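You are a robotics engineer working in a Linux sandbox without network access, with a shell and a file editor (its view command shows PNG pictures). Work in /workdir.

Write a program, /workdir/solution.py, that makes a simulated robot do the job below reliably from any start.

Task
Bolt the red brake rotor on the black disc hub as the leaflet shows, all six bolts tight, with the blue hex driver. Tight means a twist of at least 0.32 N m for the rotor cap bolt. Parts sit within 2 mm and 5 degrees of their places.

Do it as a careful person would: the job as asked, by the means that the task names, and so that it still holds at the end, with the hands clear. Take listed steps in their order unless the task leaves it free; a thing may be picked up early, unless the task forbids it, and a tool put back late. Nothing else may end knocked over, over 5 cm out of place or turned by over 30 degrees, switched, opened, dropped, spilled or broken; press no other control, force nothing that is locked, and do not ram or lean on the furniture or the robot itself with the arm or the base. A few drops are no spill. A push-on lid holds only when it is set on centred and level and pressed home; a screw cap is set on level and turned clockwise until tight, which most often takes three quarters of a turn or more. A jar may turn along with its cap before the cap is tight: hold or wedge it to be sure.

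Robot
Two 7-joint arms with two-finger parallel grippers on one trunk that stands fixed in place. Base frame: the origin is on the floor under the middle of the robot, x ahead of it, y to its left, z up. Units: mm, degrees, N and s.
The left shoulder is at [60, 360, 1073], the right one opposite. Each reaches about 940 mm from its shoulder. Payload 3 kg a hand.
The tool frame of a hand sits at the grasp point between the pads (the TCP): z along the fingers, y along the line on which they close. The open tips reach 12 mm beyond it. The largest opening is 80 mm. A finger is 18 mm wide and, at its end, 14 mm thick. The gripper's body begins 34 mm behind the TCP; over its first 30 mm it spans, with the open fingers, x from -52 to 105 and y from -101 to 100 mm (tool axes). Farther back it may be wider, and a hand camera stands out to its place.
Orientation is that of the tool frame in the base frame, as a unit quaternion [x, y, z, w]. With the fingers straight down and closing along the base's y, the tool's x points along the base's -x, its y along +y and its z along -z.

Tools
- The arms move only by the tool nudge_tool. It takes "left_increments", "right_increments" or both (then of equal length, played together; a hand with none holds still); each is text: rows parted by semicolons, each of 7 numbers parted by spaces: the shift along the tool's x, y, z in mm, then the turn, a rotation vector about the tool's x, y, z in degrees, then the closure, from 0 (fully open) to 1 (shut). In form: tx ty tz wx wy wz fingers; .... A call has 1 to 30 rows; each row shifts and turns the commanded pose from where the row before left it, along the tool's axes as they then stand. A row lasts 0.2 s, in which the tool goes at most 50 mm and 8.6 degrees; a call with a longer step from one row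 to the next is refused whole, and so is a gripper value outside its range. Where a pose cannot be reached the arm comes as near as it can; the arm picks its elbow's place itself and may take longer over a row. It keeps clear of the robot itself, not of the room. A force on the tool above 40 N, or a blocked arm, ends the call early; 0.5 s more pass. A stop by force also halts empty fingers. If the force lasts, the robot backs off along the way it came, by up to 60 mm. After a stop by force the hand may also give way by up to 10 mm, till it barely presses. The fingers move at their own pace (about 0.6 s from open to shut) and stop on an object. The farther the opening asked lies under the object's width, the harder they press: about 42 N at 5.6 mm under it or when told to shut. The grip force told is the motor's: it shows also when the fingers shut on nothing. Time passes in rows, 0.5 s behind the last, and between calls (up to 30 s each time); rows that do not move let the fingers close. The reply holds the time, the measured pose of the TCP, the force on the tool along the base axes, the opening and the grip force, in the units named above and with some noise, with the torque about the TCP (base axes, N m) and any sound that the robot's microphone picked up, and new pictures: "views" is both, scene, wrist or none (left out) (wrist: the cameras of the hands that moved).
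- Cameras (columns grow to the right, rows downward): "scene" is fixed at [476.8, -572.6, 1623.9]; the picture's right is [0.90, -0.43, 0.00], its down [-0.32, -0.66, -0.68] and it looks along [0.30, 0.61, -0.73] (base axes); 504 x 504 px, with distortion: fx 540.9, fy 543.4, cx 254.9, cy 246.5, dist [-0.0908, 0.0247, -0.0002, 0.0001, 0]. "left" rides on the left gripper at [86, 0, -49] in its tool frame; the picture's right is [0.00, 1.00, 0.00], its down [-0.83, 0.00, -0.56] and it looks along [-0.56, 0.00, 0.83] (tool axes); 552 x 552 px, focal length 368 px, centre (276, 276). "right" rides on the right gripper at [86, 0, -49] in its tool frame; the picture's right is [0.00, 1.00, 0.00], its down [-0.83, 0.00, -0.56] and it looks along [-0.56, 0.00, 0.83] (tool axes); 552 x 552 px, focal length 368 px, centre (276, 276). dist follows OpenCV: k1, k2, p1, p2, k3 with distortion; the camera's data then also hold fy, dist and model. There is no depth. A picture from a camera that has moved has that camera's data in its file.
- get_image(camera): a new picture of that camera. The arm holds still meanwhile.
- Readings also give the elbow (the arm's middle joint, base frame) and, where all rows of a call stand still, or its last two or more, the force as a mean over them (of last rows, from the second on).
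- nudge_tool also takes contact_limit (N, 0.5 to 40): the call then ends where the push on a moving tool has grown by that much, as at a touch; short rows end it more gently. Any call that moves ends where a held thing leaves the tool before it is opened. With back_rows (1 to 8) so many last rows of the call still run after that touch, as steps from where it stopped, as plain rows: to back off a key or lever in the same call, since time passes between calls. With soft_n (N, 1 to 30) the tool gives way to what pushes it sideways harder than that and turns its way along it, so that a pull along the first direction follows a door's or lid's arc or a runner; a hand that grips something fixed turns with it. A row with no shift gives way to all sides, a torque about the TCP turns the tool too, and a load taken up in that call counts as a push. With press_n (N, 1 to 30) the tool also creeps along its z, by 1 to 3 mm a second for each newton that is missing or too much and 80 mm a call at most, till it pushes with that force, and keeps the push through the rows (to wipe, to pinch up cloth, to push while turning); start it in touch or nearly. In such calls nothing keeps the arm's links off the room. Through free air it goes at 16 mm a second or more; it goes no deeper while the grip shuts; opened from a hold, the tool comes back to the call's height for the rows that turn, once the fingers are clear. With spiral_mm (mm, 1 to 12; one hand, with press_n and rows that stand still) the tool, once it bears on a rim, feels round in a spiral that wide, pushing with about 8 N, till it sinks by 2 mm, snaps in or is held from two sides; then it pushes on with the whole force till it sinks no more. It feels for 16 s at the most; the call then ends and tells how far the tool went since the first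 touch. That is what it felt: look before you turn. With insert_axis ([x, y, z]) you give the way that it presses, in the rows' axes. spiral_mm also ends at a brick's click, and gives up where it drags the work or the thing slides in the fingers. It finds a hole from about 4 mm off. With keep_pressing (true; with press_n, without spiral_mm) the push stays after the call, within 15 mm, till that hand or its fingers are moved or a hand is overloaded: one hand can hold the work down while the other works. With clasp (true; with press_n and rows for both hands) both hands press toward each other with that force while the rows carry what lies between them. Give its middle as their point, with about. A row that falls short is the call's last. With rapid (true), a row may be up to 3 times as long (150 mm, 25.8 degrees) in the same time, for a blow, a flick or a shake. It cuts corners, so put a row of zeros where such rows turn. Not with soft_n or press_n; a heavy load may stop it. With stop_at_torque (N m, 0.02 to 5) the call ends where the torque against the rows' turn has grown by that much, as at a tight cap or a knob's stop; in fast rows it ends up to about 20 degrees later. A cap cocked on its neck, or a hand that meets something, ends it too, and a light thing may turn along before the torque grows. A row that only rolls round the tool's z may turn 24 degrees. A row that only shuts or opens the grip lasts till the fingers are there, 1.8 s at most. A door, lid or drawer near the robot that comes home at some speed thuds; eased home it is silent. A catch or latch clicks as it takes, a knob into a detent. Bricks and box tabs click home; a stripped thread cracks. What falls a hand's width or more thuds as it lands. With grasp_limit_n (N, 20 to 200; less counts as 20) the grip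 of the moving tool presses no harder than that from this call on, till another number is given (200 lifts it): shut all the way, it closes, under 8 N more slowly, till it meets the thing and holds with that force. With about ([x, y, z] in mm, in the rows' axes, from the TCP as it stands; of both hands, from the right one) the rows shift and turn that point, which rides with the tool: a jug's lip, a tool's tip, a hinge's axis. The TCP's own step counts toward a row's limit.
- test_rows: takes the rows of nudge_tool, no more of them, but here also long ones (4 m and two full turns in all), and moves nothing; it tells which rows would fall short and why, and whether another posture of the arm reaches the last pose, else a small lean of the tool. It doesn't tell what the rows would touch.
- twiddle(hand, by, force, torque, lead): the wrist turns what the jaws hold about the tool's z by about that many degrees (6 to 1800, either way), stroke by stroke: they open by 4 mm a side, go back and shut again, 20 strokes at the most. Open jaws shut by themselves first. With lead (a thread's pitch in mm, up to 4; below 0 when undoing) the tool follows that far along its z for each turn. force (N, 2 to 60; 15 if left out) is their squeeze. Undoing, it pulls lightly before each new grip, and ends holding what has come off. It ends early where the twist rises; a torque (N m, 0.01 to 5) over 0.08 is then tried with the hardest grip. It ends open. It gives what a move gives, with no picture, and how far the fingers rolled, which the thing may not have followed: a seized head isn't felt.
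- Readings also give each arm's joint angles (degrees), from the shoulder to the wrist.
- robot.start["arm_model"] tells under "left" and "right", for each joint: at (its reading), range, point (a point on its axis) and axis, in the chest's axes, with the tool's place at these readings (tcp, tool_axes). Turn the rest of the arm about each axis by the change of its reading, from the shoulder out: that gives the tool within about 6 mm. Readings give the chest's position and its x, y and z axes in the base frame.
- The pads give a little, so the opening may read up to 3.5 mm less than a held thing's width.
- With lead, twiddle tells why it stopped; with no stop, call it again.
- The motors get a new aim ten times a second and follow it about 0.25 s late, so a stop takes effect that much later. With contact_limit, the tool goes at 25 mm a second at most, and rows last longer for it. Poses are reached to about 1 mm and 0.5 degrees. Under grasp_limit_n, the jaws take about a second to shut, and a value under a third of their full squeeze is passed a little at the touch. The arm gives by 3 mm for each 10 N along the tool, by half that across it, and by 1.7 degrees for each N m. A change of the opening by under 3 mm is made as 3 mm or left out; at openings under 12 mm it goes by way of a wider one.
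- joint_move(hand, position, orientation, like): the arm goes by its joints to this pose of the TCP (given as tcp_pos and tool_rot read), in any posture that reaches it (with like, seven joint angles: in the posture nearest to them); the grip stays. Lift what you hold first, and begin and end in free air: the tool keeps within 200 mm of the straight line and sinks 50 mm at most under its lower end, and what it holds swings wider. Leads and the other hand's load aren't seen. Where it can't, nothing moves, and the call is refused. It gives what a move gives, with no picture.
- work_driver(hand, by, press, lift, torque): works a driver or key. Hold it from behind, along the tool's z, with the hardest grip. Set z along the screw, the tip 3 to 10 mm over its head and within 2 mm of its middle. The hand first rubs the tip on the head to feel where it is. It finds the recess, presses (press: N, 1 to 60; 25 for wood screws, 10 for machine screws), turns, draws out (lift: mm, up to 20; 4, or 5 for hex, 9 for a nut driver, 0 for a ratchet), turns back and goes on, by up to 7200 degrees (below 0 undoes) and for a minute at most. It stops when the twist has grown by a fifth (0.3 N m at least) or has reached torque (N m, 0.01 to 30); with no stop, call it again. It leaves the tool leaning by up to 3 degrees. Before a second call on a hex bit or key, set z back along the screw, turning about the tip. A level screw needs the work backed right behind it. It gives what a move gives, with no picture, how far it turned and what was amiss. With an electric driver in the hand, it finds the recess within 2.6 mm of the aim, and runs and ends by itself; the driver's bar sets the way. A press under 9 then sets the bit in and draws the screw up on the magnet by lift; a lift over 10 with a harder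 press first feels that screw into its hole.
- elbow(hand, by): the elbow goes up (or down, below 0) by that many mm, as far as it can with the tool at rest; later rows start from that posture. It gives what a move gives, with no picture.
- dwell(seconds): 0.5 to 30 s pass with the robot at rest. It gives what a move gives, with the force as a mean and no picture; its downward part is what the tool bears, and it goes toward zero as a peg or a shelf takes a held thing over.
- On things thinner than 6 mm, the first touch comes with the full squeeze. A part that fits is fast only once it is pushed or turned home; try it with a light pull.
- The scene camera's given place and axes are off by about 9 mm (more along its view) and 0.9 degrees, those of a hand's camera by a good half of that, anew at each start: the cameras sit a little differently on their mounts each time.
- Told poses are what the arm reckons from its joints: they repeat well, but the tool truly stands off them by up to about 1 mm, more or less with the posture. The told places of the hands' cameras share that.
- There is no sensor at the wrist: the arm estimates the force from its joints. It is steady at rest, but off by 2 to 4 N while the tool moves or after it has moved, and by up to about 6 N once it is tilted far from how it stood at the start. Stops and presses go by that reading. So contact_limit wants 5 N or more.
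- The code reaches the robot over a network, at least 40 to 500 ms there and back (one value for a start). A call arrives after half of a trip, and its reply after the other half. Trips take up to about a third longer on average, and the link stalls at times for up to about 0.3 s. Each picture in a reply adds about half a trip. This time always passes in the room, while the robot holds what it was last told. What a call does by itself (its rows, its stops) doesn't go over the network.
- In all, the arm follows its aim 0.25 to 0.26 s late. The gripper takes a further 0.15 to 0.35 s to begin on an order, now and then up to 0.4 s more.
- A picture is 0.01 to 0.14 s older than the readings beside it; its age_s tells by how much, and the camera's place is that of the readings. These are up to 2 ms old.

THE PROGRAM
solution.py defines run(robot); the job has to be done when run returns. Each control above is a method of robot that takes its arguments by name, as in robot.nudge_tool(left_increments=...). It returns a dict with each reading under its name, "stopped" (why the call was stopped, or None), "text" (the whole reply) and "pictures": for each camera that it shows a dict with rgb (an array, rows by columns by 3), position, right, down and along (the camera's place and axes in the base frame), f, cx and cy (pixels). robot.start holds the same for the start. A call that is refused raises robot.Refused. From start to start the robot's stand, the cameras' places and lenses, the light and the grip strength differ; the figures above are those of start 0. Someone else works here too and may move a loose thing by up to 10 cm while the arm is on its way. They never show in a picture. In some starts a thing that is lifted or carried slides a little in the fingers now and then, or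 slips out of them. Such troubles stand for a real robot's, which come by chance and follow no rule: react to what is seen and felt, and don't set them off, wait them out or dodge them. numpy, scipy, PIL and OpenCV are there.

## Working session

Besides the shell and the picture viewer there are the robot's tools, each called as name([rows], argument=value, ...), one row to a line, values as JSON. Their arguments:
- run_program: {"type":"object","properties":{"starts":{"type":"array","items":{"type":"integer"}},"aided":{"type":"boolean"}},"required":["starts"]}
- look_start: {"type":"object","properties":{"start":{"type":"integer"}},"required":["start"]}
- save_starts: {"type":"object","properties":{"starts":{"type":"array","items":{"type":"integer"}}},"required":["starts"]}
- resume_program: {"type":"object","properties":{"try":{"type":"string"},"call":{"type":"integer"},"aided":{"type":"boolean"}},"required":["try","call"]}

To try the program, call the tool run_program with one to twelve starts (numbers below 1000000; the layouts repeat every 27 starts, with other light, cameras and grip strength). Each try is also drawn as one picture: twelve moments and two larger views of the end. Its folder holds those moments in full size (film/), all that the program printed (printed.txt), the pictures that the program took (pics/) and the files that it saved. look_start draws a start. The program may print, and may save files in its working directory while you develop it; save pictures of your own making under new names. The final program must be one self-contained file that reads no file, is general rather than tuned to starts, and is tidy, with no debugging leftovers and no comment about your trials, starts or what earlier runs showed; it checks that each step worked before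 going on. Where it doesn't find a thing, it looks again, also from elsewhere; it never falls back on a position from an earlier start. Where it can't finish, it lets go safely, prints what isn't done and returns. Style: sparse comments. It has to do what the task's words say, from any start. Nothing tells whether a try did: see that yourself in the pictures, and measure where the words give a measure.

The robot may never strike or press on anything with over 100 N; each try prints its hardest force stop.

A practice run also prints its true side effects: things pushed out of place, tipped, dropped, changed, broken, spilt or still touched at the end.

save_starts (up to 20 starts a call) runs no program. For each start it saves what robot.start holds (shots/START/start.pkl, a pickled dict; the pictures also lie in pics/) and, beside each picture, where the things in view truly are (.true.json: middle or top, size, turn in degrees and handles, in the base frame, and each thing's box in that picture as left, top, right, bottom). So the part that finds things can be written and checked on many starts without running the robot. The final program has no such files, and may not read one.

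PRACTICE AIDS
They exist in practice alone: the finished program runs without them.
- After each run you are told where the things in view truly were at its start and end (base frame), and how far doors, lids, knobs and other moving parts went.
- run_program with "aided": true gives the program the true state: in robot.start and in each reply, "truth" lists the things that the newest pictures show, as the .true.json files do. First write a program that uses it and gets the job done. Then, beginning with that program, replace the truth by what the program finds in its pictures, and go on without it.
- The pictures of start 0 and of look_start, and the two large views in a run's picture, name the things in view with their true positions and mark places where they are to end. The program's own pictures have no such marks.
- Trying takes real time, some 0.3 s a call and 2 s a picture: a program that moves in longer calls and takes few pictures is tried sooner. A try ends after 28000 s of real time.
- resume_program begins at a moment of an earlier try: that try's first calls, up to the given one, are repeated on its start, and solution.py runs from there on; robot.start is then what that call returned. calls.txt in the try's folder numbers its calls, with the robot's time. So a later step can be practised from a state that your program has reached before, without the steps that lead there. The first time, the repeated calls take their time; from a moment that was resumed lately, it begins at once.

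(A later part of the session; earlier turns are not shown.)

```bash
cd /workdir && head -n 400 dev/e_job.py
```

```text
# ---------------------------------------------------------------- the job

PLATE = [((-57, 57), (-62, 62), (-400, 400))]
LEAFLET = np.vstack([box([63 + z / 2], range(-270, 151, 15), [z - 48]) for z in range(0, 266, 15)])
SHAPES = {
    'hub': np.vstack([circle(r, vec(z=z)) for r, z in ((5, 15), (9.5, 10), (16, 4), (18, -90))]
                     + [circle(29, vec(z=z)) for z in range(-72, 0, 11)]
                     + [box(np.linspace(-57, 57, 17), np.linspace(-62, 62, 17), [-101]) @ rot('z', -30)]),
    'rotor': np.vstack([circle(r, n=r) for r in (80, 65, 50, 35)]),
    'peg': np.vstack([cylinder(23, -20, -2), circle(12, vec(z=4))]),
    'rack': box((-7, 7), np.linspace(-82, 82, 25), (0, -10)),
    'bolt': np.vstack([cylinder(4, -HEAD_HEIGHT, 0), cylinder(2.5, -BOLT_LENGTH, -9)]),
    'driver': np.vstack([box(range(-39, 40, 6), (-8, 8), (-9.5, 9.5)), box([0], [0], range(-114, -9, 6))]),
    'block': np.vstack([box(*[range(-16, 17, 8)] * 2, (0, -20)), LEAFLET])}
LOOKOUTS = [(vec(), -10), (vec(0, 110), -40), (vec(0, -110), 30), (vec(100), 10), (vec(-100), 0)]
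DRIVING_RANGE = 754.0
RIM_GRIPS = [hand_pose(polar(71.2, a, z), a + side) for z in (2, 6, 9.7) for a in range(17, 360, 60) for side in (90, -90)]
ORDER = (0, 120, 240, 180, 60, 300)
BOLT_GRIPS = [(least, *grip) for least in (8, 4) for grip in ((0, 0), (8, 3.5), (15, 4))]
PECKS, BESIDE = [vec(), vec(), vec(0.7), vec(-0.7)], vec(0, 7)
STARTED, SOCKET, TIP_GAP, SAG = 10.0, 3.2, 0.8, 0.7
WOUND_BACK = 185
GAPE = 17.0
PINCHES = [(0, -5.5), (0, 0), (0, 5.5), (10, 0), (15, 5.5), (22, 5.5), (28, 5.5), (-20, -5.5), (-40, -5.5)]
BOARD_EDGE = np.vstack([box([-70], range(-110, 450, 5), [-RACK_HEIGHT]), box(range(-70, 170, 5), [-110], [-RACK_HEIGHT])])
SHOVES = list(product((0, 12, -12, 25, -25), (0, 3, -3), range(0, 360, 90), (0, 8, 15, 22, 28), (15, -15, 27, -27, 39, -39)))
FREE_SPOTS = box((45, 30, 60), (-70, -40, -95, -10, 20), [0])
SPIRAL = sorted((vec(1.1 * (i + j / 2), 0.95 * j) for i, j in product(range(-4, 5), repeat=2)), key=level)[:37]
PATIENCE, STEPS = 10, 70


def over_head(head, yaw, pitch, offset):
    """The fingertips end just short of a bolt head's underside; the bolt lies offset toward the camera."""
    R = hand_pose(head, yaw, pitch).R
    depth = HEAD_HEIGHT - TIP_GAP - (9 - offset) * np.sin(np.radians(pitch))
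    return Pose(head - UP * depth - R @ vec(offset, 0, FINGERTIP), R)


def seen(name, model, view, guesses, free=FLAT, reaches=(6, 4, 2.5, 2), least=0.45):
    """The model's pose in the picture, fitted from the first guess that leads to a good match, or else the best."""
    best, found = least, None
    for guess in guesses:
        pose = fit(model, [view], guess, free, reaches)
        score = match(model, [view], pose)
        if score >= best:
            best, found = score, pose
        if best > least + 0.12:
            break
    dbg('seen', name, found or pose, best if found else score, 'moved', (found or pose).p - guesses[0].p, 'tried', [g is guess for g in guesses].index(True))  #D
    if not found:
        raise Trouble(f'the {name} is not where it should be')
    return found


def around(pose):
    return [pose.moved(shift) for shift in sorted(box(*[range(-6, 7, 3)] * 2, [0]), key=level)]


def slid(view, held, droops=(0,)):
    """The poses that a held thing may have come to in the fingers, the nearest first."""
    slides = sorted(box(droops, range(-24, 25, 4), (0, 4, 8, 12, -4)), key=lambda s: np.linalg.norm(s * [3, 1, 1]))
    return [view.tool @ Pose(vec(z=z), spin([x, y, 0])) @ held for x, y, z in slides]


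class Job:
    def __init__(self, robot):
        self.left, self.right = Arm(robot, 'left'), Arm(robot, 'right')
        self.at, self.board, self.home, self.first_hole = {}, None, None, None
        self.surveyed = self.mounted = self.inspected = False
        self.slots, self.heights, self.tight = list(SLOTS), [], 0

    def next_step(self):
        due, started = 3 if self.tight < 3 else 6, len(self.heights)
        driving = self.surveyed and self.tight < due <= started
        if self.right.holds == 'driver':
            return self.tighten if driving else self.return_driver
        if not self.surveyed:
            return self.survey
        if self.at['driver'].tilt > 20:
            return self.recover_driver
        if not self.mounted:
            return self.mount_rotor if self.room_for_hub(self.at['hub'].p) > -5 else self.move_hub
        if self.right.holds:
            return self.start_bolt
        if driving or abs(wrap(self.at['driver'].yaw - self.home.yaw, 180)) > 20:
            return self.take_driver
        if started + len(self.slots) < 6:
            return self.recover_bolt
        if started < 6:
            return self.take_bolt
        return None if self.inspected else self.inspect

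    def heads(self):
        return ([self.at['rack'](slot) + UP * HEAD_HEIGHT for slot in self.slots]
                + [self.hole(number, height) for number, height in enumerate(self.heights)])

    def obstacles(self, *without):
        things = [pose(SHAPES[name]) for name, pose in self.at.items() if name not in without]
        return np.vstack(things + [circle(4, head, 8) for head in self.heads()])

    def room(self, tool, opening, points):
        """The margin by which the hand clears these points and the board, here and on its way."""
        way = [tool.moved(UP * z) for z in ((0,) if tool.tilt < 45 else (0, 30, 60, 90))]
        body = min(*(hand_clearance(t, points) - 3 for t in way), tool(CORNERS)[:, 2].min() - self.board)
        return min(body - 3, finger_clearance(tool, opening, points) - 1)

    # ------------------------------------------------------------ finding

    def seek(self, name, arm, centre, find, measure):
        """Looks round centre from one side after another, until a close look bears out what was found."""
        views = []
        for shift, roll in LOOKOUTS:
            views.append(arm.look_at(centre + shift, 380, roll))
            guess = find(views, centre + shift)
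            pose = guess and measure(guess)
            if pose:
                self.at[name] = pose
                dbg(name, pose)  #D
                return pose
        raise Trouble(f'the {name} was not found')

    def seek_colour(self, name, arm, centre, mark, size, measure):
        def find(views, at):
            return len(views) > 1 and densest(views[-2:], mark, size, vec(at[0], at[1], centre[2]), (240, 240, 72))

        return self.seek(name, arm, centre, find, measure)

    def look_closely(self, p, distance, *without):
        """Four pictures of a point, from the sides where there is room for the hand and nothing is in the way."""
        arm, others = self.right, self.obstacles(*without)

        def serves(aim):
            tool, sight = arm.vantage(*aim), [((-8, 8), (-8, 8), (0, aim[1] - 20))]
            return self.room(tool, arm.opening, others) > 5 and gap(sight, (tool @ CAMERA).inverse()(others)) > 0

        sides = (filter(serves, ((p, distance + d, roll, pitch) for d in (0, 60, 120) for pitch in (0, 20))) for roll in range(-100, 190, 10))
        aims = [aim for side in sides if (aim := next(side, None))]
        dbg('aims', [a[1:] for a in aims[::3]])  #D
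        return [arm.look_at(*aims[i]) for i in np.linspace(0, len(aims) - 1, min(4, len(aims)), dtype=int)]

    def calibrated(self, arm, model, views, guess):
        before = arm.mount.copy()
        pose = fit(model, views, guess, reaches=(8, 5, 3, 2), calibrate=True)
        dbg('cal', arm.mount, [match(model, [v], pose) for v in views])  #D
        if match(model, views, pose) > 0.5:
            return pose
        arm.mount[:] = before

    def locate_rotor(self, arm, centre, distance, turns):
        def measure(guess):
            views = arm.look_round(guess.p, distance, turns)
            guess = densest(views, RED, 30, guess.p, (48, 48, 48))
            guess = guess and hunt(views, ROTOR_SKETCH, guess.p, 30, 80, 40)
            dbg('hunted', guess)  #D
            if self.board is None or self.mounted:
                return guess and self.calibrated(arm, ROTOR, views, upright(guess.p, guess.yaw))
            if guess:
                facing = sorted(views, key=lambda v: unit(guess.p - v.camera().p) @ guess.R[:, 2])[:2]
                pose = fit(ROTOR, facing, guess, FREE)
                return pose if match(ROTOR, facing, pose) > 0.45 else None

        return self.seek_colour('rotor', arm, centre, RED, 30, measure)

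    def locate_rack(self, centre):
        def measure(guess):
            views = self.right.look_round(guess.p, 240, ((0, 15), (-50,), (60,)))
            guess = find_rack(views[0], guess.p, 30, self.board)
            guess = guess and fit(RACK, views[:1], guess, FLAT, (10, 6))
            if 'rack' not in self.at:
                return guess and self.calibrated(self.right, RACK, views, guess)
            pose = guess and fit(RACK, views, guess, FLAT)
            return pose if pose and match(RACK, views, pose) > 0.4 else None

        return self.seek('rack', self.right, centre, lambda views, at: find_rack(views[-1], at, 220, self.board), measure)

    def locate_driver(self, centre):
        def measure(guess):
            standing = guess.p[2] > self.board + 80
            views = self.right.look_round(guess.p, 190, ((70,), (10,))) if standing else self.look_closely(guess.p, 220, 'driver')
            guess = densest(views, BLUE, 15, guess.p, (40, 40, 40))
            if guess and standing:
                pose = fit(HANDLE, views, hunt(views, DRIVER_SKETCH[:1], guess.p, 25, 0, 100), reaches=(10, 6, 3, 2))
                dbg('handle', pose, match(HANDLE, views, pose))  #D
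                return pose if match(HANDLE, views, pose) > 0.5 else None
            pose = guess and fit(DRIVER, views, hunt(views, DRIVER_SKETCH, guess.p, 25, 110, 100), FREE)
            dbg('fallen', pose, pose and [match(DRIVER, [view], pose) for view in views])  #D
            return pose if pose and np.mean([match(DRIVER, [view], pose) for view in views]) > 0.45 else None

        return self.seek_colour('driver', self.right, centre, BLUE, 15, measure)

    def locate_bolt(self):
        """Looks for glints on the board and the rotor that are none of the known bolts, then closely at the brightest."""
        rack, rotor = self.at['rack'], self.at['rotor']
        grid = rack(box(np.arange(-110, 170, 2.5), np.arange(-160, 360, 2.5), np.r_[-24:12:3, 108:117:3]))
        radius = level(grid - rotor.p)
        grid = grid[np.where(grid[:, 2] > rotor.p[2], (radius > 15) & (radius < 82), radius > 70)]
        for head in self.heads():
            grid = grid[level(grid - head) > 9]
        for shift in (vec(), vec(0, -110), vec(0, 130)):
            middle = vec(*(rack.p + rotor.p)[:2] / 2, self.board) + shift
            views = [self.right.look_at(middle, 320, roll) for roll in (-70, -10, 70, 140)]
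            for _ in range(2):
                glints = np.sort([view.sample('glint', view.project(grid)) for view in views], 0)[1:].prod(0)
                p = grid[np.argmax(glints)]
                if glints.max() < 0.05 ** 3:
                    break
                score, bolt = fit_loose_bolt(self.look_closely(p, 140), p)
                dbg('glint', p, glints.max() ** (1 / 3), 'score', score, bolt(vec(z=-6.5)), bolt.R[:, 2])  #D
                if score > 8 and all(np.linalg.norm(bolt.p - head) > 7 for head in self.heads()):
                    return bolt
                grid = grid[np.linalg.norm(grid - p, axis=1) > 10]
        raise Trouble('a bolt was not found')

    def measure_hub(self, arm, guess):
        views = [arm.look_at(guess.p, 170, roll, 8) for roll in (-30, 30)]
        pose, square = fit_hub(views, guess), self.at['rack'].yaw - 30
        pose = upright(pose.p, square + wrap(pose.yaw - square, 60))
        dbg('hub', pose, match(HUB_HOLES, views, pose), match(HUB_BODY, views, pose))  #D
        return pose if match(HUB_HOLES, views, pose) > 0.45 else None

    def locate_hub(self, arm, centre):
        z = self.board + HUB_HEIGHT
        return self.seek('hub', arm, vec(centre[0], centre[1], z - 40),
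                         lambda views, at: find_hub(views[-1], at, 130, z), lambda guess: self.measure_hub(arm, guess))

    def locate_assembly(self):
        hub = self.at['hub']
        rotor = self.locate_rotor(self.right, hub.p, 190, ((10, 15), (-60,), (90,), (170,)))
        self.at['rotor'] = upright(rotor.p, hub.yaw + wrap(rotor.yaw - hub.yaw, 60))
        self.at['hub'] = self.at['rotor'].moved(-2 * UP)

    def hub_is_covered(self):
        offset = self.at['rotor'].p - self.at['hub'].p if 'hub' in self.at else vec(np.inf)
        return level(offset) < 90 and offset[2] > -25

    def survey(self):
        for arm in (self.left, self.right):
            if arm.holds != 'bolt':
                arm.let_go()
            arm.park()
            if not arm.holds:
                arm.open(68)
        if self.mounted:
            self.locate_assembly()
        else:
            rotor = self.locate_rotor(self.left, vec(720, 130, 870), 235, ((0, 12), (-50,), (50,)))
            self.board = self.at.setdefault('peg', rotor).p[2] - PEG_HEIGHT
            self.left.floor = self.right.floor = self.board + HUB_HEIGHT + 38
            self.left.park()
        rack = self.locate_rack(vec(700, -170, self.board))
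        driver = self.locate_driver(vec(rack.p[0] + 80, rack.p[1], self.board + 60))
        self.home = self.home or driver
        self.at.setdefault('block', upright(driver(TIP) + UP * BLOCK_HEIGHT, rack.yaw))
        if not self.hub_is_covered():
            self.locate_hub(self.right, self.at['hub'].p if 'hub' in self.at else (rotor.p + rack.p) / 2 + vec(30))
        self.surveyed = True

    # ------------------------------------------------------------ the hub

    def room_for_plate(self, p):
        return gap(PLATE, upright(p, self.at['hub'].yaw + 30).inverse()(self.obstacles('hub')))

    def room_for_hub(self, p):
        """The least margin of the hub at p: to the driver's upright reach, the other things and the board's edge."""
        rack = self.at['rack']
        return min(DRIVING_RANGE - level(p - self.right.shoulder), min(level(p - rack(slot)) for slot in SLOTS) - 128,
                   level(p - self.at['block'].p) - 125, rack.inverse()(p)[0] + 42)

    def move_hub(self):
        hub = self.at['hub']
        places = [p for p in hub.p + box(np.arange(-240, 121, 3), np.arange(-150, 151, 3), [0])
                  if DRIVING_RANGE - 50 < level(p - self.right.shoulder) < DRIVING_RANGE]
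        margins = [min(self.room_for_hub(p), self.room_for_plate(p) - 5, 10) for p in places]
        margin, place = max(zip(margins, places), key=lambda pair: pair[0] - 0.01 * level(pair[1] - hub.p))
        dbg('place', place, margin)  #D
        if margin < -2:
            raise Trouble('there is no room for the hub within reach')
        corners = [hub.p + (place - hub.p) * share for share in (0.5, vec(1, 0), vec(0, 1))]
        corner = max(corners, key=lambda corner: min(self.room_for_plate(p) for end in (hub.p, place)
                                                     for p in np.linspace(corner, end, 6, endpoint=False)))
        self.carry_hub(hub, [corner, place])

    def carry_hub(self, hub, stations):
        """The hub is too heavy to pinch, so it hangs by its flange on the heels of the pads."""
        arm, others = self.right, self.obstacles('hub')

        def hook(yaw):
            R = hand_pose(hub.p, yaw, 40).R
            return Pose(hub.p + polar(-13.5, yaw, UNDER_FLANGE - 2.5) - R @ PAD_HEEL, R)

        yaw = max((arm.yaw_at(hub.p, roll) for roll in (0, -20, 20, -40, 40)),
                  key=lambda yaw: min(hand_clearance(hook(yaw), others), 15, arm.spare(hook(yaw).moved(UP * 30))))
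        ahead = polar(1, yaw)
        arm.open(80)
        arm.travel(hook(yaw) @ Pose(vec(z=-45)), hold=2)
        hub = seen('hub', FLANGES, arm.look(), [hub], (0, 1, 2), least=0.34)
        grip = hook(yaw)
        if arm.touch(grip, 3, 8):
            raise Trouble('the fingers met the hub')
        arm.settle(grip)
        try:
            arm.open(38)
            unloaded, grip = arm.force[2], grip.moved(3 * ahead)
            arm.go(grip.moved(UP * 2), grip.moved(UP * 28), mm=2, hold=3)
            dbg('borne', unloaded - arm.force[2], arm.width)  #D
            if arm.width > 46 or unloaded - arm.force[2] < 12:
                raise Trouble('the hub does not hang on the fingers')
            for station in stations:
                if arm.touch(grip.moved(station - hub.p + 25 * ahead + UP * 28), 5, 9, slack=6):
                    raise Trouble('the hub met something')
        finally:
            self.set_hub_down(Pose([*arm.aim.p[:2], grip.p[2]], grip.R), ahead)
        self.at['hub'] = hub.moved(stations[-1] - hub.p)

    def set_hub_down(self, grip, ahead):
        """The hub hangs aslant and lands on its far edge; the hand comes back with it as it rights itself."""
        arm = self.right
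        free = grip.moved(-28 * ahead - UP)
        if arm.pose.p[2] > grip.p[2] + 8:
            arm.go(grip.moved(UP * 22), grip.moved(UP * 8 - 24 * ahead), mm=1.5)
        arm.settle(free)
        for _ in range(3):
            if arm.pose.p[2] > free.p[2] + 1.5:
                arm.correct()
                arm.go(free, hold=2)
        arm.open(80)
        if arm.touch(free @ Pose(vec(z=-45)), 4, 7):
            raise Trouble('the fingers do not come free of the hub')

    # ------------------------------------------------------------ the rotor

    def take_rotor(self, seat):
        """Takes the rotor by its brake track, between two spokes; gives its pose in the hand."""
        arm, rotor, others = self.left, self.at['rotor'], self.obstacles('rotor')

        def merit(grip):
            pick, place = rotor @ grip, seat @ grip
            if not (arm.reaches(pick) and arm.reaches(place)) or lowest_fingertip(pick, 28) < self.board - 1:
                return -np.inf
            room = min(self.room(pick, 28, others), self.room(place, 28, others), 12)
            return room - 0.02 * level(pick.p - arm.shoulder) - grip.p[2] - 100 * (room < 0)

        arm.open(28)
        grips = sorted(RIM_GRIPS, key=merit, reverse=True)
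        grip = next((g for g in grips if merit(g) > -100 and arm.manages(rotor @ g, seat @ g)), None)
        dbg('grip', grip, grip and merit(grip), merit(grips[0]))  #D
        if not grip:
            raise Trouble('there is no room for the hand at the rotor')
        arm.travel(rotor @ grip.moved(UP * 30), hold=2)
        rotor = seen('rotor', ROTOR, arm.look(), around(rotor), FREE)
        if arm.touch(rotor @ grip, 4, 8):
            raise Trouble('the fingers met the rotor')
        arm.shut('rotor', rotor(circle(80)))
        arm.go(arm.aim.moved(rotor.R[:, 2] * 20), mm=4)
        return grip.inverse()

    def mount_rotor(self):
        arm, hub = self.left, self.at['hub']
        self.right.park()
        if not self.hub_is_covered():
            hub = self.at['hub'] = self.measure_hub(arm, hub) or self.locate_hub(arm, hub.p)
        if self.room_for_hub(hub.p) < -8:
            raise Trouble('the hub stands badly for the work')
        yaw = self.at['rotor'].yaw
        seat = upright(hub.p + 2 * UP, yaw + wrap(hub.yaw - yaw, 60))
        held = self.take_rotor(seat)
        arm.travel((seat @ held.inverse()).moved(UP * 30), mm=25, degrees=5, hold=2)
        for height in (6, 4.5):
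            view = arm.look()
            held = view.tool.inverse() @ seen('rotor', ROTOR, view, slid(view, held, (0, -5, 5)), FREE)
            arm.go((seat @ held.inverse()).moved(UP * height), mm=3, hold=2, contact_limit=7)
        arm.touch((seat @ held.inverse()).moved(-UP * 4), 0.6, 6)
        rest = arm.pose(held.p)[2] - seat.p[2]
        dbg('set', rest, arm.pose @ held)  #D
        if rest > 3.5:
            raise Trouble('the rotor does not come to rest on the hub')
        arm.open(27)
        arm.go(arm.aim.moved(UP * 25), mm=5)
        views = [arm.look_at(hub.p, 190, roll, 5) for roll in (-30, 30)]
        rotor, cap = fit(ROTOR, views, seat, FREE), fit(CAP, views, hub, (0, 1))
        dbg('mounted', rotor, match(ROTOR, views, rotor), cap, match(CAP, views, cap), hub)  #D
        if match(ROTOR, views, rotor) < 0.45 or np.linalg.norm(rotor.p - cap.p - 2 * UP) > 1.2 or rotor.tilt > 1.5:
            raise Trouble('the rotor is not seated')
        self.at['rotor'], self.mounted = rotor, True
        self.first_hole = min(HOLES, key=lambda a: abs(wrap(hub.yaw + a - self.at['rack'].yaw + 90)))
        arm.park()
        self.locate_assembly()

    # ------------------------------------------------------------ the bolts

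    def hole(self, number, height=0.0):
        """A point over one of the holes, that high above the rotor."""
        return self.at['rotor'](polar(HOLE_RADIUS, self.first_hole + ORDER[number], height))

    def see_rotor(self, view):
        self.at['rotor'] = seen('rotor', ROTOR, view, [self.at['rotor']], LEVEL, least=0.4)

    def see_rack(self, view):
```

```bash
cd /workdir && tail -n +401 dev/e_job.py
```

```text
        model = RACK + [head_at(slot + UP * HEAD_HEIGHT) for slot in self.slots]
        self.at['rack'] = seen('rack', model, view, around(self.at['rack']), least=0.4)

    def plan_bolt(self, head, neighbours):
        """How to take this bolt and how to hold it over its hole, clear of everything else."""
        arm, others, hole = self.right, self.obstacles(), self.hole(len(self.heights), STARTED)
        inward = bearing(self.at['rotor'].p - hole)
        for least, pitch, offset in BOLT_GRIPS:
            turns = (180, 170, 190) + (0, 10, -10) * (pitch == 0)
            places = {over_head(hole, inward + turn, pitch, offset): abs(wrap(turn, 180)) for turn in turns}
            picks = [over_head(head, self.at['rack'].yaw + yaw, pitch, offset) for yaw in range(0, 360, 10)
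                     if abs(wrap(yaw - 90, 180)) > 15]
            rooms = {p: min(hand_clearance(p.moved(UP * z), others) for z in (0, 15)) for p in picks
                     if arm.reaches(p) and finger_clearance(p, 13.5, neighbours) > 1.9}
            plans = {(pick, place): min(room, 22) - abs(arm.split(pick) - arm.split(place))[6] / 40 - skew / 3
                     for pick, room in rooms.items() if room > least for place, skew in places.items() if arm.reaches(place)}
            if plans:
                dbg('plan', pitch, offset, max(rooms.values()), *max(plans, key=plans.get))  #D
                return max(plans, key=plans.get)
        raise Trouble('there is no room for the hand at the rack')

    def take_bolt(self):
        arm, rack = self.right, self.at['rack']
        slot, *others = sorted(self.slots, key=lambda slot: -level(rack(slot) - self.at['hub'].p))
        head = rack(slot) + UP * HEAD_HEIGHT
        neighbours = np.reshape([rack(circle(4, other + UP * 3)) for other in others], (-1, 3))
        pick, self.place = self.plan_bolt(head, neighbours)
        arm.open(13.5)
        arm.travel(pick.moved(UP * 16), hold=2)
        view = arm.look()
        self.see_rack(view)
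        self.taken, self.slots = slot, others
        bolt = seen('bolt', HEAD, view, [Pose(self.at['rack'](slot) + UP * HEAD_HEIGHT)], (0, 1), (4, 2))
        pick = pick.moved(bolt.p - head)
        arm.go(pick.moved(UP * 3), mm=4)
        if not arm.touch(pick.moved(-UP * 4.5), 0.7) or abs(arm.pose.p[2] - pick.p[2] + TIP_GAP) > 2:
            raise Trouble('the rack was not felt where it was seen')
        dbg('felt', arm.pose.p - pick.p)  #D
        bolt.p[2] += arm.pose.p[2] - pick.p[2] + TIP_GAP
        arm.go(Pose([*arm.aim.p[:2], arm.pose.p[2] + TIP_GAP], arm.aim.R))
        arm.shut('bolt', bolt.p)
        self.bolt = Pose(arm.pose.inverse()(bolt.p - UP * SAG) * [1, 0, 1], self.place.R.T)
        arm.go(arm.aim.moved(UP * 13), mm=3)

    def lower_bolt(self, R, mouth, see, depth):
        """Feels the held bolt into the hole at mouth() and lets go of it there; tells whether it went in."""
        arm = self.right

        def tip_at(point):
            return Pose(mouth()(point) + UP * BOLT_LENGTH - R @ self.bolt.p, R)

        def hover(height):
            # Drawn toward the camera, the tip shows against the plain surface round the hole.
            return tip_at(UP * height) @ Pose(vec(1 + Pose(vec(), R).tilt / 3))

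        arm.travel(hover(5), mm=30, hold=2)
        flat = tip_at(vec()).p[2]
        for attempt, miss in enumerate(PECKS):
            if attempt:
                # The camera can't tell a bolt that has slid down from one that is off sideways, so its height is felt.
                arm.go(tip_at(UP * 6), tip_at(BESIDE + UP * 6), mm=3)
                if not arm.touch(tip_at(BESIDE - UP * 6), 0.6):
                    break
                flat = arm.pose.p[2]
                dbg('flat', tip_at(vec()).p[2] - flat, arm.width)  #D
                arm.go(tip_at(BESIDE + UP * 12), hover(12), hover(5.5), mm=4, hold=2)
            view = arm.look()
            see(view)
            self.see_bolt(view, mouth().p[2] + view.tool.p[2] - flat if attempt else None)
            arm.settle(tip_at(miss + UP * 3))
            arm.touch(tip_at(miss - UP * (depth + 3)), 0.6)
            dbg('depth', flat - arm.pose.p[2], arm.pose.p - tip_at(miss).p, self.bolt)  #D
            if flat - arm.pose.p[2] > depth - 1.5:
                arm.open(13.5)
                arm.go(arm.pose.moved(UP * 22), mm=4)
                return True
        arm.go(arm.pose.moved(UP * 8), mm=3)
        return False

    def see_bolt(self, view, tip_height):
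        bolt = view.tool @ self.bolt
        if tip_height:
            bolt.p[2] = tip_height + BOLT_LENGTH
        view.hide(bolt(cylinder(3.5, -HEAD_HEIGHT, 0)))
        shanks = [bolt.moved(polar(x, view.tool.yaw)) for x in (0, -2, 2, -4)]
        self.bolt = view.tool.inverse() @ seen('bolt', SHANK, view, shanks, (0, 1), (5, 3, 2), 0.2)
        self.bolt.p[1] /= 2

    def start_bolt(self):
        def mouth():
            hole = self.hole(len(self.heights))
            return upright(hole, bearing(hole - self.at['rotor'].p))

        if not self.lower_bolt(self.place.R, mouth, self.see_rotor, 3):
            self.return_bolt()
            raise Trouble('the bolt does not enter its hole')
        self.check_bolt()

    def return_bolt(self):
        if self.lower_bolt(self.right.source.R, lambda: self.at['rack'] @ Pose(self.taken), self.see_rack, 6):
            self.slots.append(self.taken)

    def check_bolt(self):
        arm, number = self.right, len(self.heights)
        above = Pose(self.hole(number, STARTED + 22) - self.place.R @ self.bolt.p, self.place.R)
        arm.go(above, hold=2)
        view = arm.look()
        self.see_rotor(view)
        head = self.hole(number, STARTED)
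        if level(seen('bolt', RECESS, view, [Pose(head)], (0, 1), (4, 2), 0.35).p - head) > 2.2:
            raise Trouble('the bolt does not stand in its hole')
        self.heights.append(STARTED)

    # ------------------------------------------------------------ the driver

    def see_driver(self, view, free=(0, 1, 2)):
        """Finds the driver in the hand: its handle, its tip, and from both its lean."""
        for _ in range(3):
            handle = seen('driver', HANDLE, view, slid(view, self.handle)[:None if 2 in free else 1], free, least=0.35)
            tips = [fit(SHAFT, [view], handle @ Pose(TIP + vec(x)), (0, 1), (4, 2)) for x in (0, shaft_end(view, handle))]
            poses = [handle.moved(0, np.degrees(np.cross(unit(tip.p - handle.p), handle.R[:, 2]))) for tip in tips]
            kept, swung = (match(HANDLE, [view], fit(HANDLE, [view], pose, free)) for pose in poses)
            self.handle = view.tool.inverse() @ poses[int(swung > kept + 0.06)]
        self.tip = self.handle(TIP)
        dbg('driver', self.handle, self.tip)  #D

    def take_driver(self):
        arm, driver, others = self.right, self.at['driver'], self.obstacles('driver')
        grips = [arm.leaned(hand_pose(driver.p, driver.yaw + turn), driver(TIP)) for turn in (0, 180)]
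        grip = max(filter(arm.can_roll, grips), key=lambda g: min(hand_clearance(g, others), 20) + arm.split(g)[6] / 200)
        arm.open(40)
        arm.travel(arm.leaned(grip.moved(UP * 40), grip.p), hold=2)
        self.at['driver'] = seen('driver', HANDLE, arm.look(), around(driver))
        grip = self.at['driver'] @ driver.inverse() @ grip
        if arm.touch(grip, 5, 8):
            raise Trouble('the fingers met the driver')
        arm.shut('driver', self.at['driver'](TIP))
        self.handle, tip = Pose(vec(), DOWN), self.at['driver'](TIP)
        self.tip = self.handle(TIP)
        arm.go(*(arm.leaned(grip.moved(UP * z), tip + UP * z) for z in (20, 40, 64)), mm=6, hold=2)
        self.see_driver(arm.look())

    def over_screw(self, point):
        """The hand, wound back for a stroke, with the tip at this point."""
        arm = self.right
        R = hand_pose(point, arm.yaw_at(point, WOUND_BACK)).R
        return arm.leaned(Pose(point - R @ self.tip + UP * 4, R), point).moved(-UP * 4)

    def torque_up(self, slack_width):
        """Turns on in small steps until the handle prises the fingers apart or the twist is high."""
        arm = self.right
        rest = arm.twist
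        for _ in range(10):
            if not arm.can_roll(arm.aim @ Pose(vec(), rot('z', 3.5))):
                break
            arm.roll(3.5, self.tip, 4, after=3)
            if arm.width > slack_width + 0.25 or arm.twist - rest > 0.75:
                return True
        return False

    def draw_bit(self, unwind):
        """A bit under twist sticks in its socket: unwind it first, and pull no harder than a touch."""
        arm = self.right
        for turn in (unwind, 4, -8, 12):
            arm.roll(-turn, self.tip, 6, after=1)
            if not arm.touch(arm.pose.moved(UP * 8), 2, 7):
                return
        raise Trouble('the bit sticks in the bolt')

    def aim_driver(self, number):
        """A picture leaves the driver's depth in the fingers vague, so its tip is set on the rotor between two bolts."""
        arm = self.right

        def look(point, free):
            arm.go(self.over_screw(point), mm=4, hold=2)
            view = arm.look()
            self.see_rotor(view)
            self.see_driver(view, free)

        spot = self.at['rotor'](polar(24, self.first_hole + ORDER[number] + 30))
        arm.go(self.over_screw(arm.aim(self.tip) * [1, 1, 0] + UP * (spot[2] + 18)), mm=4)
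        look(spot + UP * 18, (0, 1, 2))
        if not arm.touch(self.over_screw(spot - UP * 7), 1.5):
            raise Trouble('the driver does not meet the rotor')
        dbg('felt tip', arm.pose(self.tip) - spot)  #D
        self.handle.p[2] += arm.pose(self.tip)[2] - self.hole(number)[2]
        self.tip = self.handle(TIP)
        arm.go(self.over_screw(spot + UP * (STARTED + 4)), mm=4)
        look(self.hole(number, STARTED + 3), (0, 1))
        if abs(self.handle.p[2]) > 6 or self.handle.tilt > 2.5:
            raise Trouble('the driver has slid in the fingers')

    def tighten(self):
        arm, number, sunk = self.right, self.tight, False
        arm.travel(self.over_screw(self.hole(number, 28)), mm=30)
        for _ in range(16):
            before = self.heights[number]
            if not sunk:
                self.aim_driver(number)
                slack_width = arm.width
            goal = self.over_screw(self.hole(number, before + 2.5))
            arm.aim.p[2] = arm.pose.p[2]
            arm.settle(goal)
            angle, step, torque = (300, 20, 0.6) if before > HEAD_HEIGHT + 1.5 else (240, 9, 0.35)
            stopped = arm.roll(angle, self.tip, step, before=[0] * 3, press_n=6, stop_at_torque=torque)
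            height = arm.pose(self.tip)[2] + SOCKET - self.hole(number)[2]
            dbg('stroke', before, height, stopped)  #D
            if stopped and abs(height - HEAD_HEIGHT) < 2.3 and self.torque_up(slack_width):
                self.tight, self.heights[number] = number + 1, HEAD_HEIGHT
                return self.draw_bit(11)
            sunk = 0.15 < before - height < 3.2
            if sunk:
                self.heights[number] = height
            if stopped:
                self.draw_bit(4)
            arm.roll(arm.split(arm.aim)[6] - arm.split(goal)[6], self.tip, 24, before=[0 if stopped else -10.5, 0])
        raise Trouble('the driver does not take the bolt')

    def return_driver(self):
        arm = self.right
        yaw = arm.split(arm.source)[6]
        R = rot('z', yaw + wrap(self.home.yaw - yaw, 180))

        def at(depth):
            tip = self.at['block'].p - UP * depth
            return arm.leaned(Pose(tip, R) @ Pose(-TIP) @ self.handle.inverse(), tip)

        arm.travel(at(-26), mm=30, hold=2)
        view = arm.look()
        self.see_driver(view)
        mouth = seen('block', BLOCK, view, around(self.at['block']))
        for miss in [vec(), *circle(1.2, n=4)]:
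            self.at['block'] = mouth.moved(miss)
            arm.settle(at(-3))
            if not arm.touch(at(6), 1):
                break
            arm.go(at(-3))
        else:
            raise Trouble('the driver does not enter its block')
        arm.go(at(20), at(BLOCK_HEIGHT - 3), mm=4, contact_limit=8)
        arm.touch(at(BLOCK_HEIGHT + 3), 1)
        dbg('stowed', arm.pose(self.tip) - self.at['block'].p)  #D
        arm.open(40)
        arm.go(arm.leaned(arm.aim.moved(UP * 35), arm.aim.p), mm=8)
        self.at['driver'] = self.home

    # ------------------------------------------------------------ fallen things

    def pinches(self, rod, body, spots, others):
        """The grips across a rod that have room, the best first. A rod's origin is its tip."""
        ground, merits = body[:, 2].min(), {}
        others = others[others[:, 2] > ground + 2]
        for spot, skew, (pitch, x) in product(spots, range(-180, 180, 15), PINCHES):
            R = hand_pose(rod.p, bearing(-rod.R[:, 2]) + skew, pitch).R
            pick = Pose(rod(UP * spot) - R @ vec(x, 0, 8.5), R)
            pick.p[2] += max(0, ground + 0.3 - lowest_fingertip(pick, GAPE))
            room = self.room(pick, GAPE, others) if self.right.reaches(pick) else -1
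            if room > 0 and self.room(pick, GAPE, body) > 0.5:
                merits[pick] = min(room, 8) - spots.index(spot) - 3 * abs(R[:, 1] @ rod.R[:, 2]) - abs(pitch) / 20
        return sorted(merits, key=merits.get, reverse=True)

    def stowings(self, rod, picks, others, mouth, depth, leans):
        """Picks, each with a pose of the hand that stands the rod over a hole with its tip free to that depth."""
        for pick in picks:
            held = pick.inverse() @ rod
            x, y, z = -held.R[:, 2]
            ideal = np.degrees(np.arctan2(x, z))
            for lean in leans * int(abs(y) < 0.05 and -95 < ideal < 30):
                turns = (hand_pose(mouth, yaw, ideal - np.sign(ideal) * lean).R for yaw in range(0, 360, 10))
                places = [Pose(mouth - R @ held.p, R) for R in turns]
                rooms = {p: self.room(p.moved(-UP * depth), GAPE, others[level(others - mouth) > 23]) for p in places
                         if lowest_fingertip(p, GAPE) > mouth[2] + depth and self.right.reaches(p)}
                yield from ((pick, p) for p in sorted(rooms, key=rooms.get, reverse=True) if rooms[p] > 0)

    def layings(self, rod, body, picks, others):
        """Picks, each with a pose of the hand that lays the rod down in the open, where it can be pinched well."""
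        def slope(pick, pitch):
            return abs(hand_pose(vec(), 0, pitch).R[2] @ pick.R.T @ rod.R[:, 2]) // 0.3

        for pick, pitch in sorted(product(picks, (0, 15, -20, 22, -40)), key=lambda pair: slope(*pair)):
            for spot, yaw in product(FREE_SPOTS, range(0, 360, 30)):
                place = hand_pose(self.at['rack'](spot), yaw, pitch)
                laid = (place @ pick.inverse())(body)
                drop = UP * (self.board - min(laid[:, 2].min(), lowest_fingertip(place, GAPE)))
                place, again = place.moved(drop), hand_pose(place.p + drop, bearing(place.R @ pick.R.T @ -rod.R[:, 2]))
                if (all(self.right.reaches(p) and self.room(p, GAPE, others) > 4 for p in (place, again))
                        and cdist(laid + drop, others).min() > 8 and self.at['rack'].inverse()(laid).min() > -140):
                    yield pick, place

    def shoving(self, body, push, others):
        """An opening and a pose from which one finger can push a small thing that way."""
        ground, way = body[:, 2].min(), bearing(push)
        others = others[(others[:, 2] > ground + 2) & (level(others - body[0]) < 260)]
        for skew, aside, turn, pitch, y in SHOVES:
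            R, opening = hand_pose(push, way + turn + skew, pitch).R, 2 * abs(y) - 10
            start = Pose(body.mean(0) + polar(aside, way + 90) - 11 * unit(push) - R @ vec(0, y, FINGERTIP), R)
            start.p[2] += ground + 1.2 - lowest_fingertip(start, opening)
            if self.room(start.moved(push), opening, others) > 0:
                while finger_clearance(start, opening, body) < 1.5:
                    start.p -= 2 * unit(push)
                stages = (start.moved(push * share) for share in np.linspace(0, 1, 12))
                if all(self.right.reaches(p) and self.room(p, opening, others) > 0 for p in stages):
                    return opening, start

    def shove(self, rod, body, spots, others):
        """Pushes a thing along the ground to where there is more room to pinch it."""
        arm, rack, middle = self.right, self.at['rack'], body.mean(0)
        low = others[abs(others[:, 2] - middle[2] - 8) < 11]

        def is_free(push):
            x, y, _ = rack.inverse()(middle + push)
            return x > -55 and abs(y + 110) > 15 and cdist(np.linspace(middle, middle + push)[:, :2], low[:, :2]).min(initial=9) > 3

        def merit(push):
            grips = len(self.pinches(rod.moved(push), body + push, spots, others))
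            return min(grips, 20) + level(middle + push - self.at['hub'].p) / 8 - level(push) / 10

        pushes = filter(is_free, (polar(length, rack.yaw + way) for length in (25, 55, 100) for way in range(0, 360, 15)))
        for push in sorted(pushes, key=merit, reverse=True):
            opening, start = self.shoving(body, push, others) or (None, None)
            if start and arm.manages(start, start.moved(push)):
                dbg('shove', push, merit(push), opening, start)  #D
                arm.open(opening)
                arm.travel(start @ Pose(vec(z=-25)), hold=2)
                arm.go(start.moved(UP * 3), mm=3, contact_limit=7)
                arm.touch(start.moved(-UP * 4), 0.7)
                arm.go(Pose([*start.p[:2], arm.pose.p[2] + 1.5], start.R))
                arm.go(arm.aim.moved(push), mm=3, contact_limit=8)
                arm.go(arm.aim.moved(-3 * unit(push)), arm.aim.moved(-3 * unit(push)) @ Pose(vec(z=-45)), mm=4)
                return arm.open(68)
        raise Trouble('there is no room for the hand where the part has fallen')

    def pick_up(self, pick, body):
        arm = self.right
        arm.open(GAPE)
        arm.travel(pick @ Pose(vec(z=-20)), hold=2)
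        arm.go(pick.moved(UP * 3), mm=3, contact_limit=7)
        if lowest_fingertip(pick, GAPE) < body[:, 2].min() + 1 and arm.touch(pick.moved(-UP * 3.5), 0.7, slack=0.7):
            dbg('felt', arm.pose.p - pick.p)  #D
            arm.go(Pose([*arm.aim.p[:2], arm.pose.p[2] + 0.4], arm.aim.R))
        else:
            arm.settle(pick)
        arm.shut('fallen part', body)
        if np.ptp(body, axis=0).max() > 50:
            # A long thing may reach under the rotor.
            high = pick.moved(UP * 45)
            out = unit((self.at['rack'](FREE_SPOTS[0]) - pick.p) * [1, 1, 0]) * np.clip(150 - level(body - self.at['hub'].p).min(), 0, 90)
            arm.go(high, high.moved(out), mm=5, contact_limit=8)
        else:
            arm.go(arm.aim @ Pose(vec(z=-20)), mm=4)

    def peck(self, place, depth):
        """Feels the level beside the hole, then pecks round the place until the tip sinks below it."""
        arm, beside = self.right, self.at['rack'].R @ BESIDE
        arm.travel(place.moved(beside + UP * 10), mm=25, hold=2)
        if arm.touch(place.moved(beside - UP * 8), 0.7):
            dbg('flat', arm.pose.p - place.p)  #D
            place = Pose([*place.p[:2], arm.pose.p[2]], place.R)
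            for miss in SPIRAL:
                arm.go(arm.pose.moved(UP * 2.5), place.moved(miss + UP * 2.5), mm=3, hold=1)
                arm.touch(place.moved(miss - UP * depth), 0.7)
                dbg('peck', miss[:2], place.p[2] - arm.pose.p[2])  #D
                if place.p[2] - arm.pose.p[2] > depth / 2:
                    return
        raise Trouble('the hole was not felt')

    def retrieve(self, name, rod, body, spots, *hole):
        """Stands a fallen thing in a hole, or else brings it where that can be done at a later go."""
        arm, others = self.right, np.vstack([self.obstacles(name), self.at['rack'](BOARD_EDGE)])
        picks = self.pinches(rod, body, spots, others)
        stowing = next((plan for plan in islice(self.stowings(rod, picks, others, *hole), 40) if arm.manages(*plan)), None)
        plan = stowing or next((plan for plan in islice(self.layings(rod, body, picks, others), 40) if arm.manages(*plan)), None)
        dbg('retrieve', len(picks), bool(stowing), plan)  #D
        if not plan:
            return self.shove(rod, body, spots, others)
        pick, place = plan
        self.pick_up(pick, body)
        if stowing:
            self.peck(place, hole[1])
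        else:
            arm.travel(place.moved(UP * 10), mm=25, hold=2)
            arm.touch(place.moved(-UP * 4), 1)
        arm.open(GAPE)
        arm.go(arm.pose @ Pose(vec(z=-45)), mm=5)
        arm.open(68)

    def recover_bolt(self):
        bolt, rack = self.locate_bolt(), self.at['rack']
        empty = [slot for slot in SLOTS[::-1] if all(level(slot - other) > 1 for other in self.slots)]
        found = [slot for slot in empty if np.linalg.norm(bolt.p - rack(slot) - UP * HEAD_HEIGHT) < 3]
        if found:
            self.slots += found
        elif np.linalg.norm(bolt.p - self.hole(len(self.heights), STARTED)) < 2.2:
            self.heights.append(STARTED)
        else:
            tip, body = bolt @ Pose(-UP * BOLT_LENGTH), bolt(SHAPES['bolt'])
            self.retrieve('bolt', tip, body, (10.5, 6.5), rack(empty[0]), 4, (0, 5, 9, 13))

    def recover_driver(self):
        driver, block = self.at['driver'], self.at['block']
        self.retrieve('driver', driver @ Pose(TIP), driver(SHAPES['driver']), (50, 35, 70, 20, 10), block.p, 20, (0,))
        self.locate_driver(block.p + vec(-40, 0, 20))

    # ------------------------------------------------------------ the end

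    def inspect(self):
        views = [self.right.look_at(self.at['rotor'].p, 150, roll) for roll in (-30, 60, 150)]
        self.at['rotor'] = fit(ROTOR, views, self.at['rotor'])
        for number in range(6):
            heads = [fit(HEAD, views, Pose(self.hole(number, z)), (0, 1, 2), (4, 2)) for z in (HEAD_HEIGHT, STARTED)]
            head = max(heads, key=lambda head: match(HEAD, views, head))
            self.heights[number] = head.p[2] - self.hole(number)[2]
            dbg('head', number, head.p - self.hole(number), match(HEAD, views, head))  #D
            if match(HEAD, views, head) < 0.3 or self.heights[number] > HEAD_HEIGHT + 1.2:
                self.tight = min(self.tight, number)
        if self.tight < 6:
            raise Trouble('a bolt is not down on the rotor')
        self.inspected = True

    def finish(self):
        left, right = self.left, self.right
        put_back = {'bolt': [self.return_bolt], 'driver': [self.return_driver]}.get(right.holds, [])
        for action in (left.let_go, left.park, *put_back, right.let_go, right.park):
            try:
                action()
            except (Trouble, right.robot.Refused) as trouble:
                print(f'{action.__name__}: {trouble}')
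        if self.inspected:
            print('Done: the rotor is on the hub and its six bolts are tight.')
        elif self.mounted:
            print(f'Not done: {len(self.heights)} of the 6 bolts are in and {self.tight} are tight.')
        else:
            print('Not done: the rotor is not on the hub and no bolt is in.')


def run(robot):
    job, troubles = Job(robot), 0
    for step in islice(iter(job.next_step, None), STEPS):
        try:
            step()
            mark(job, step.__name__)  #D
        except (Trouble, robot.Refused) as trouble:
            print(f'{step.__name__}: {trouble}')
            troubles += 1
            job.surveyed = False
            for arm in (job.left, job.right):
                arm.aim = arm.pose
            failed(job, trouble)  #D
            if troubles == PATIENCE:
                break
    job.finish()
```

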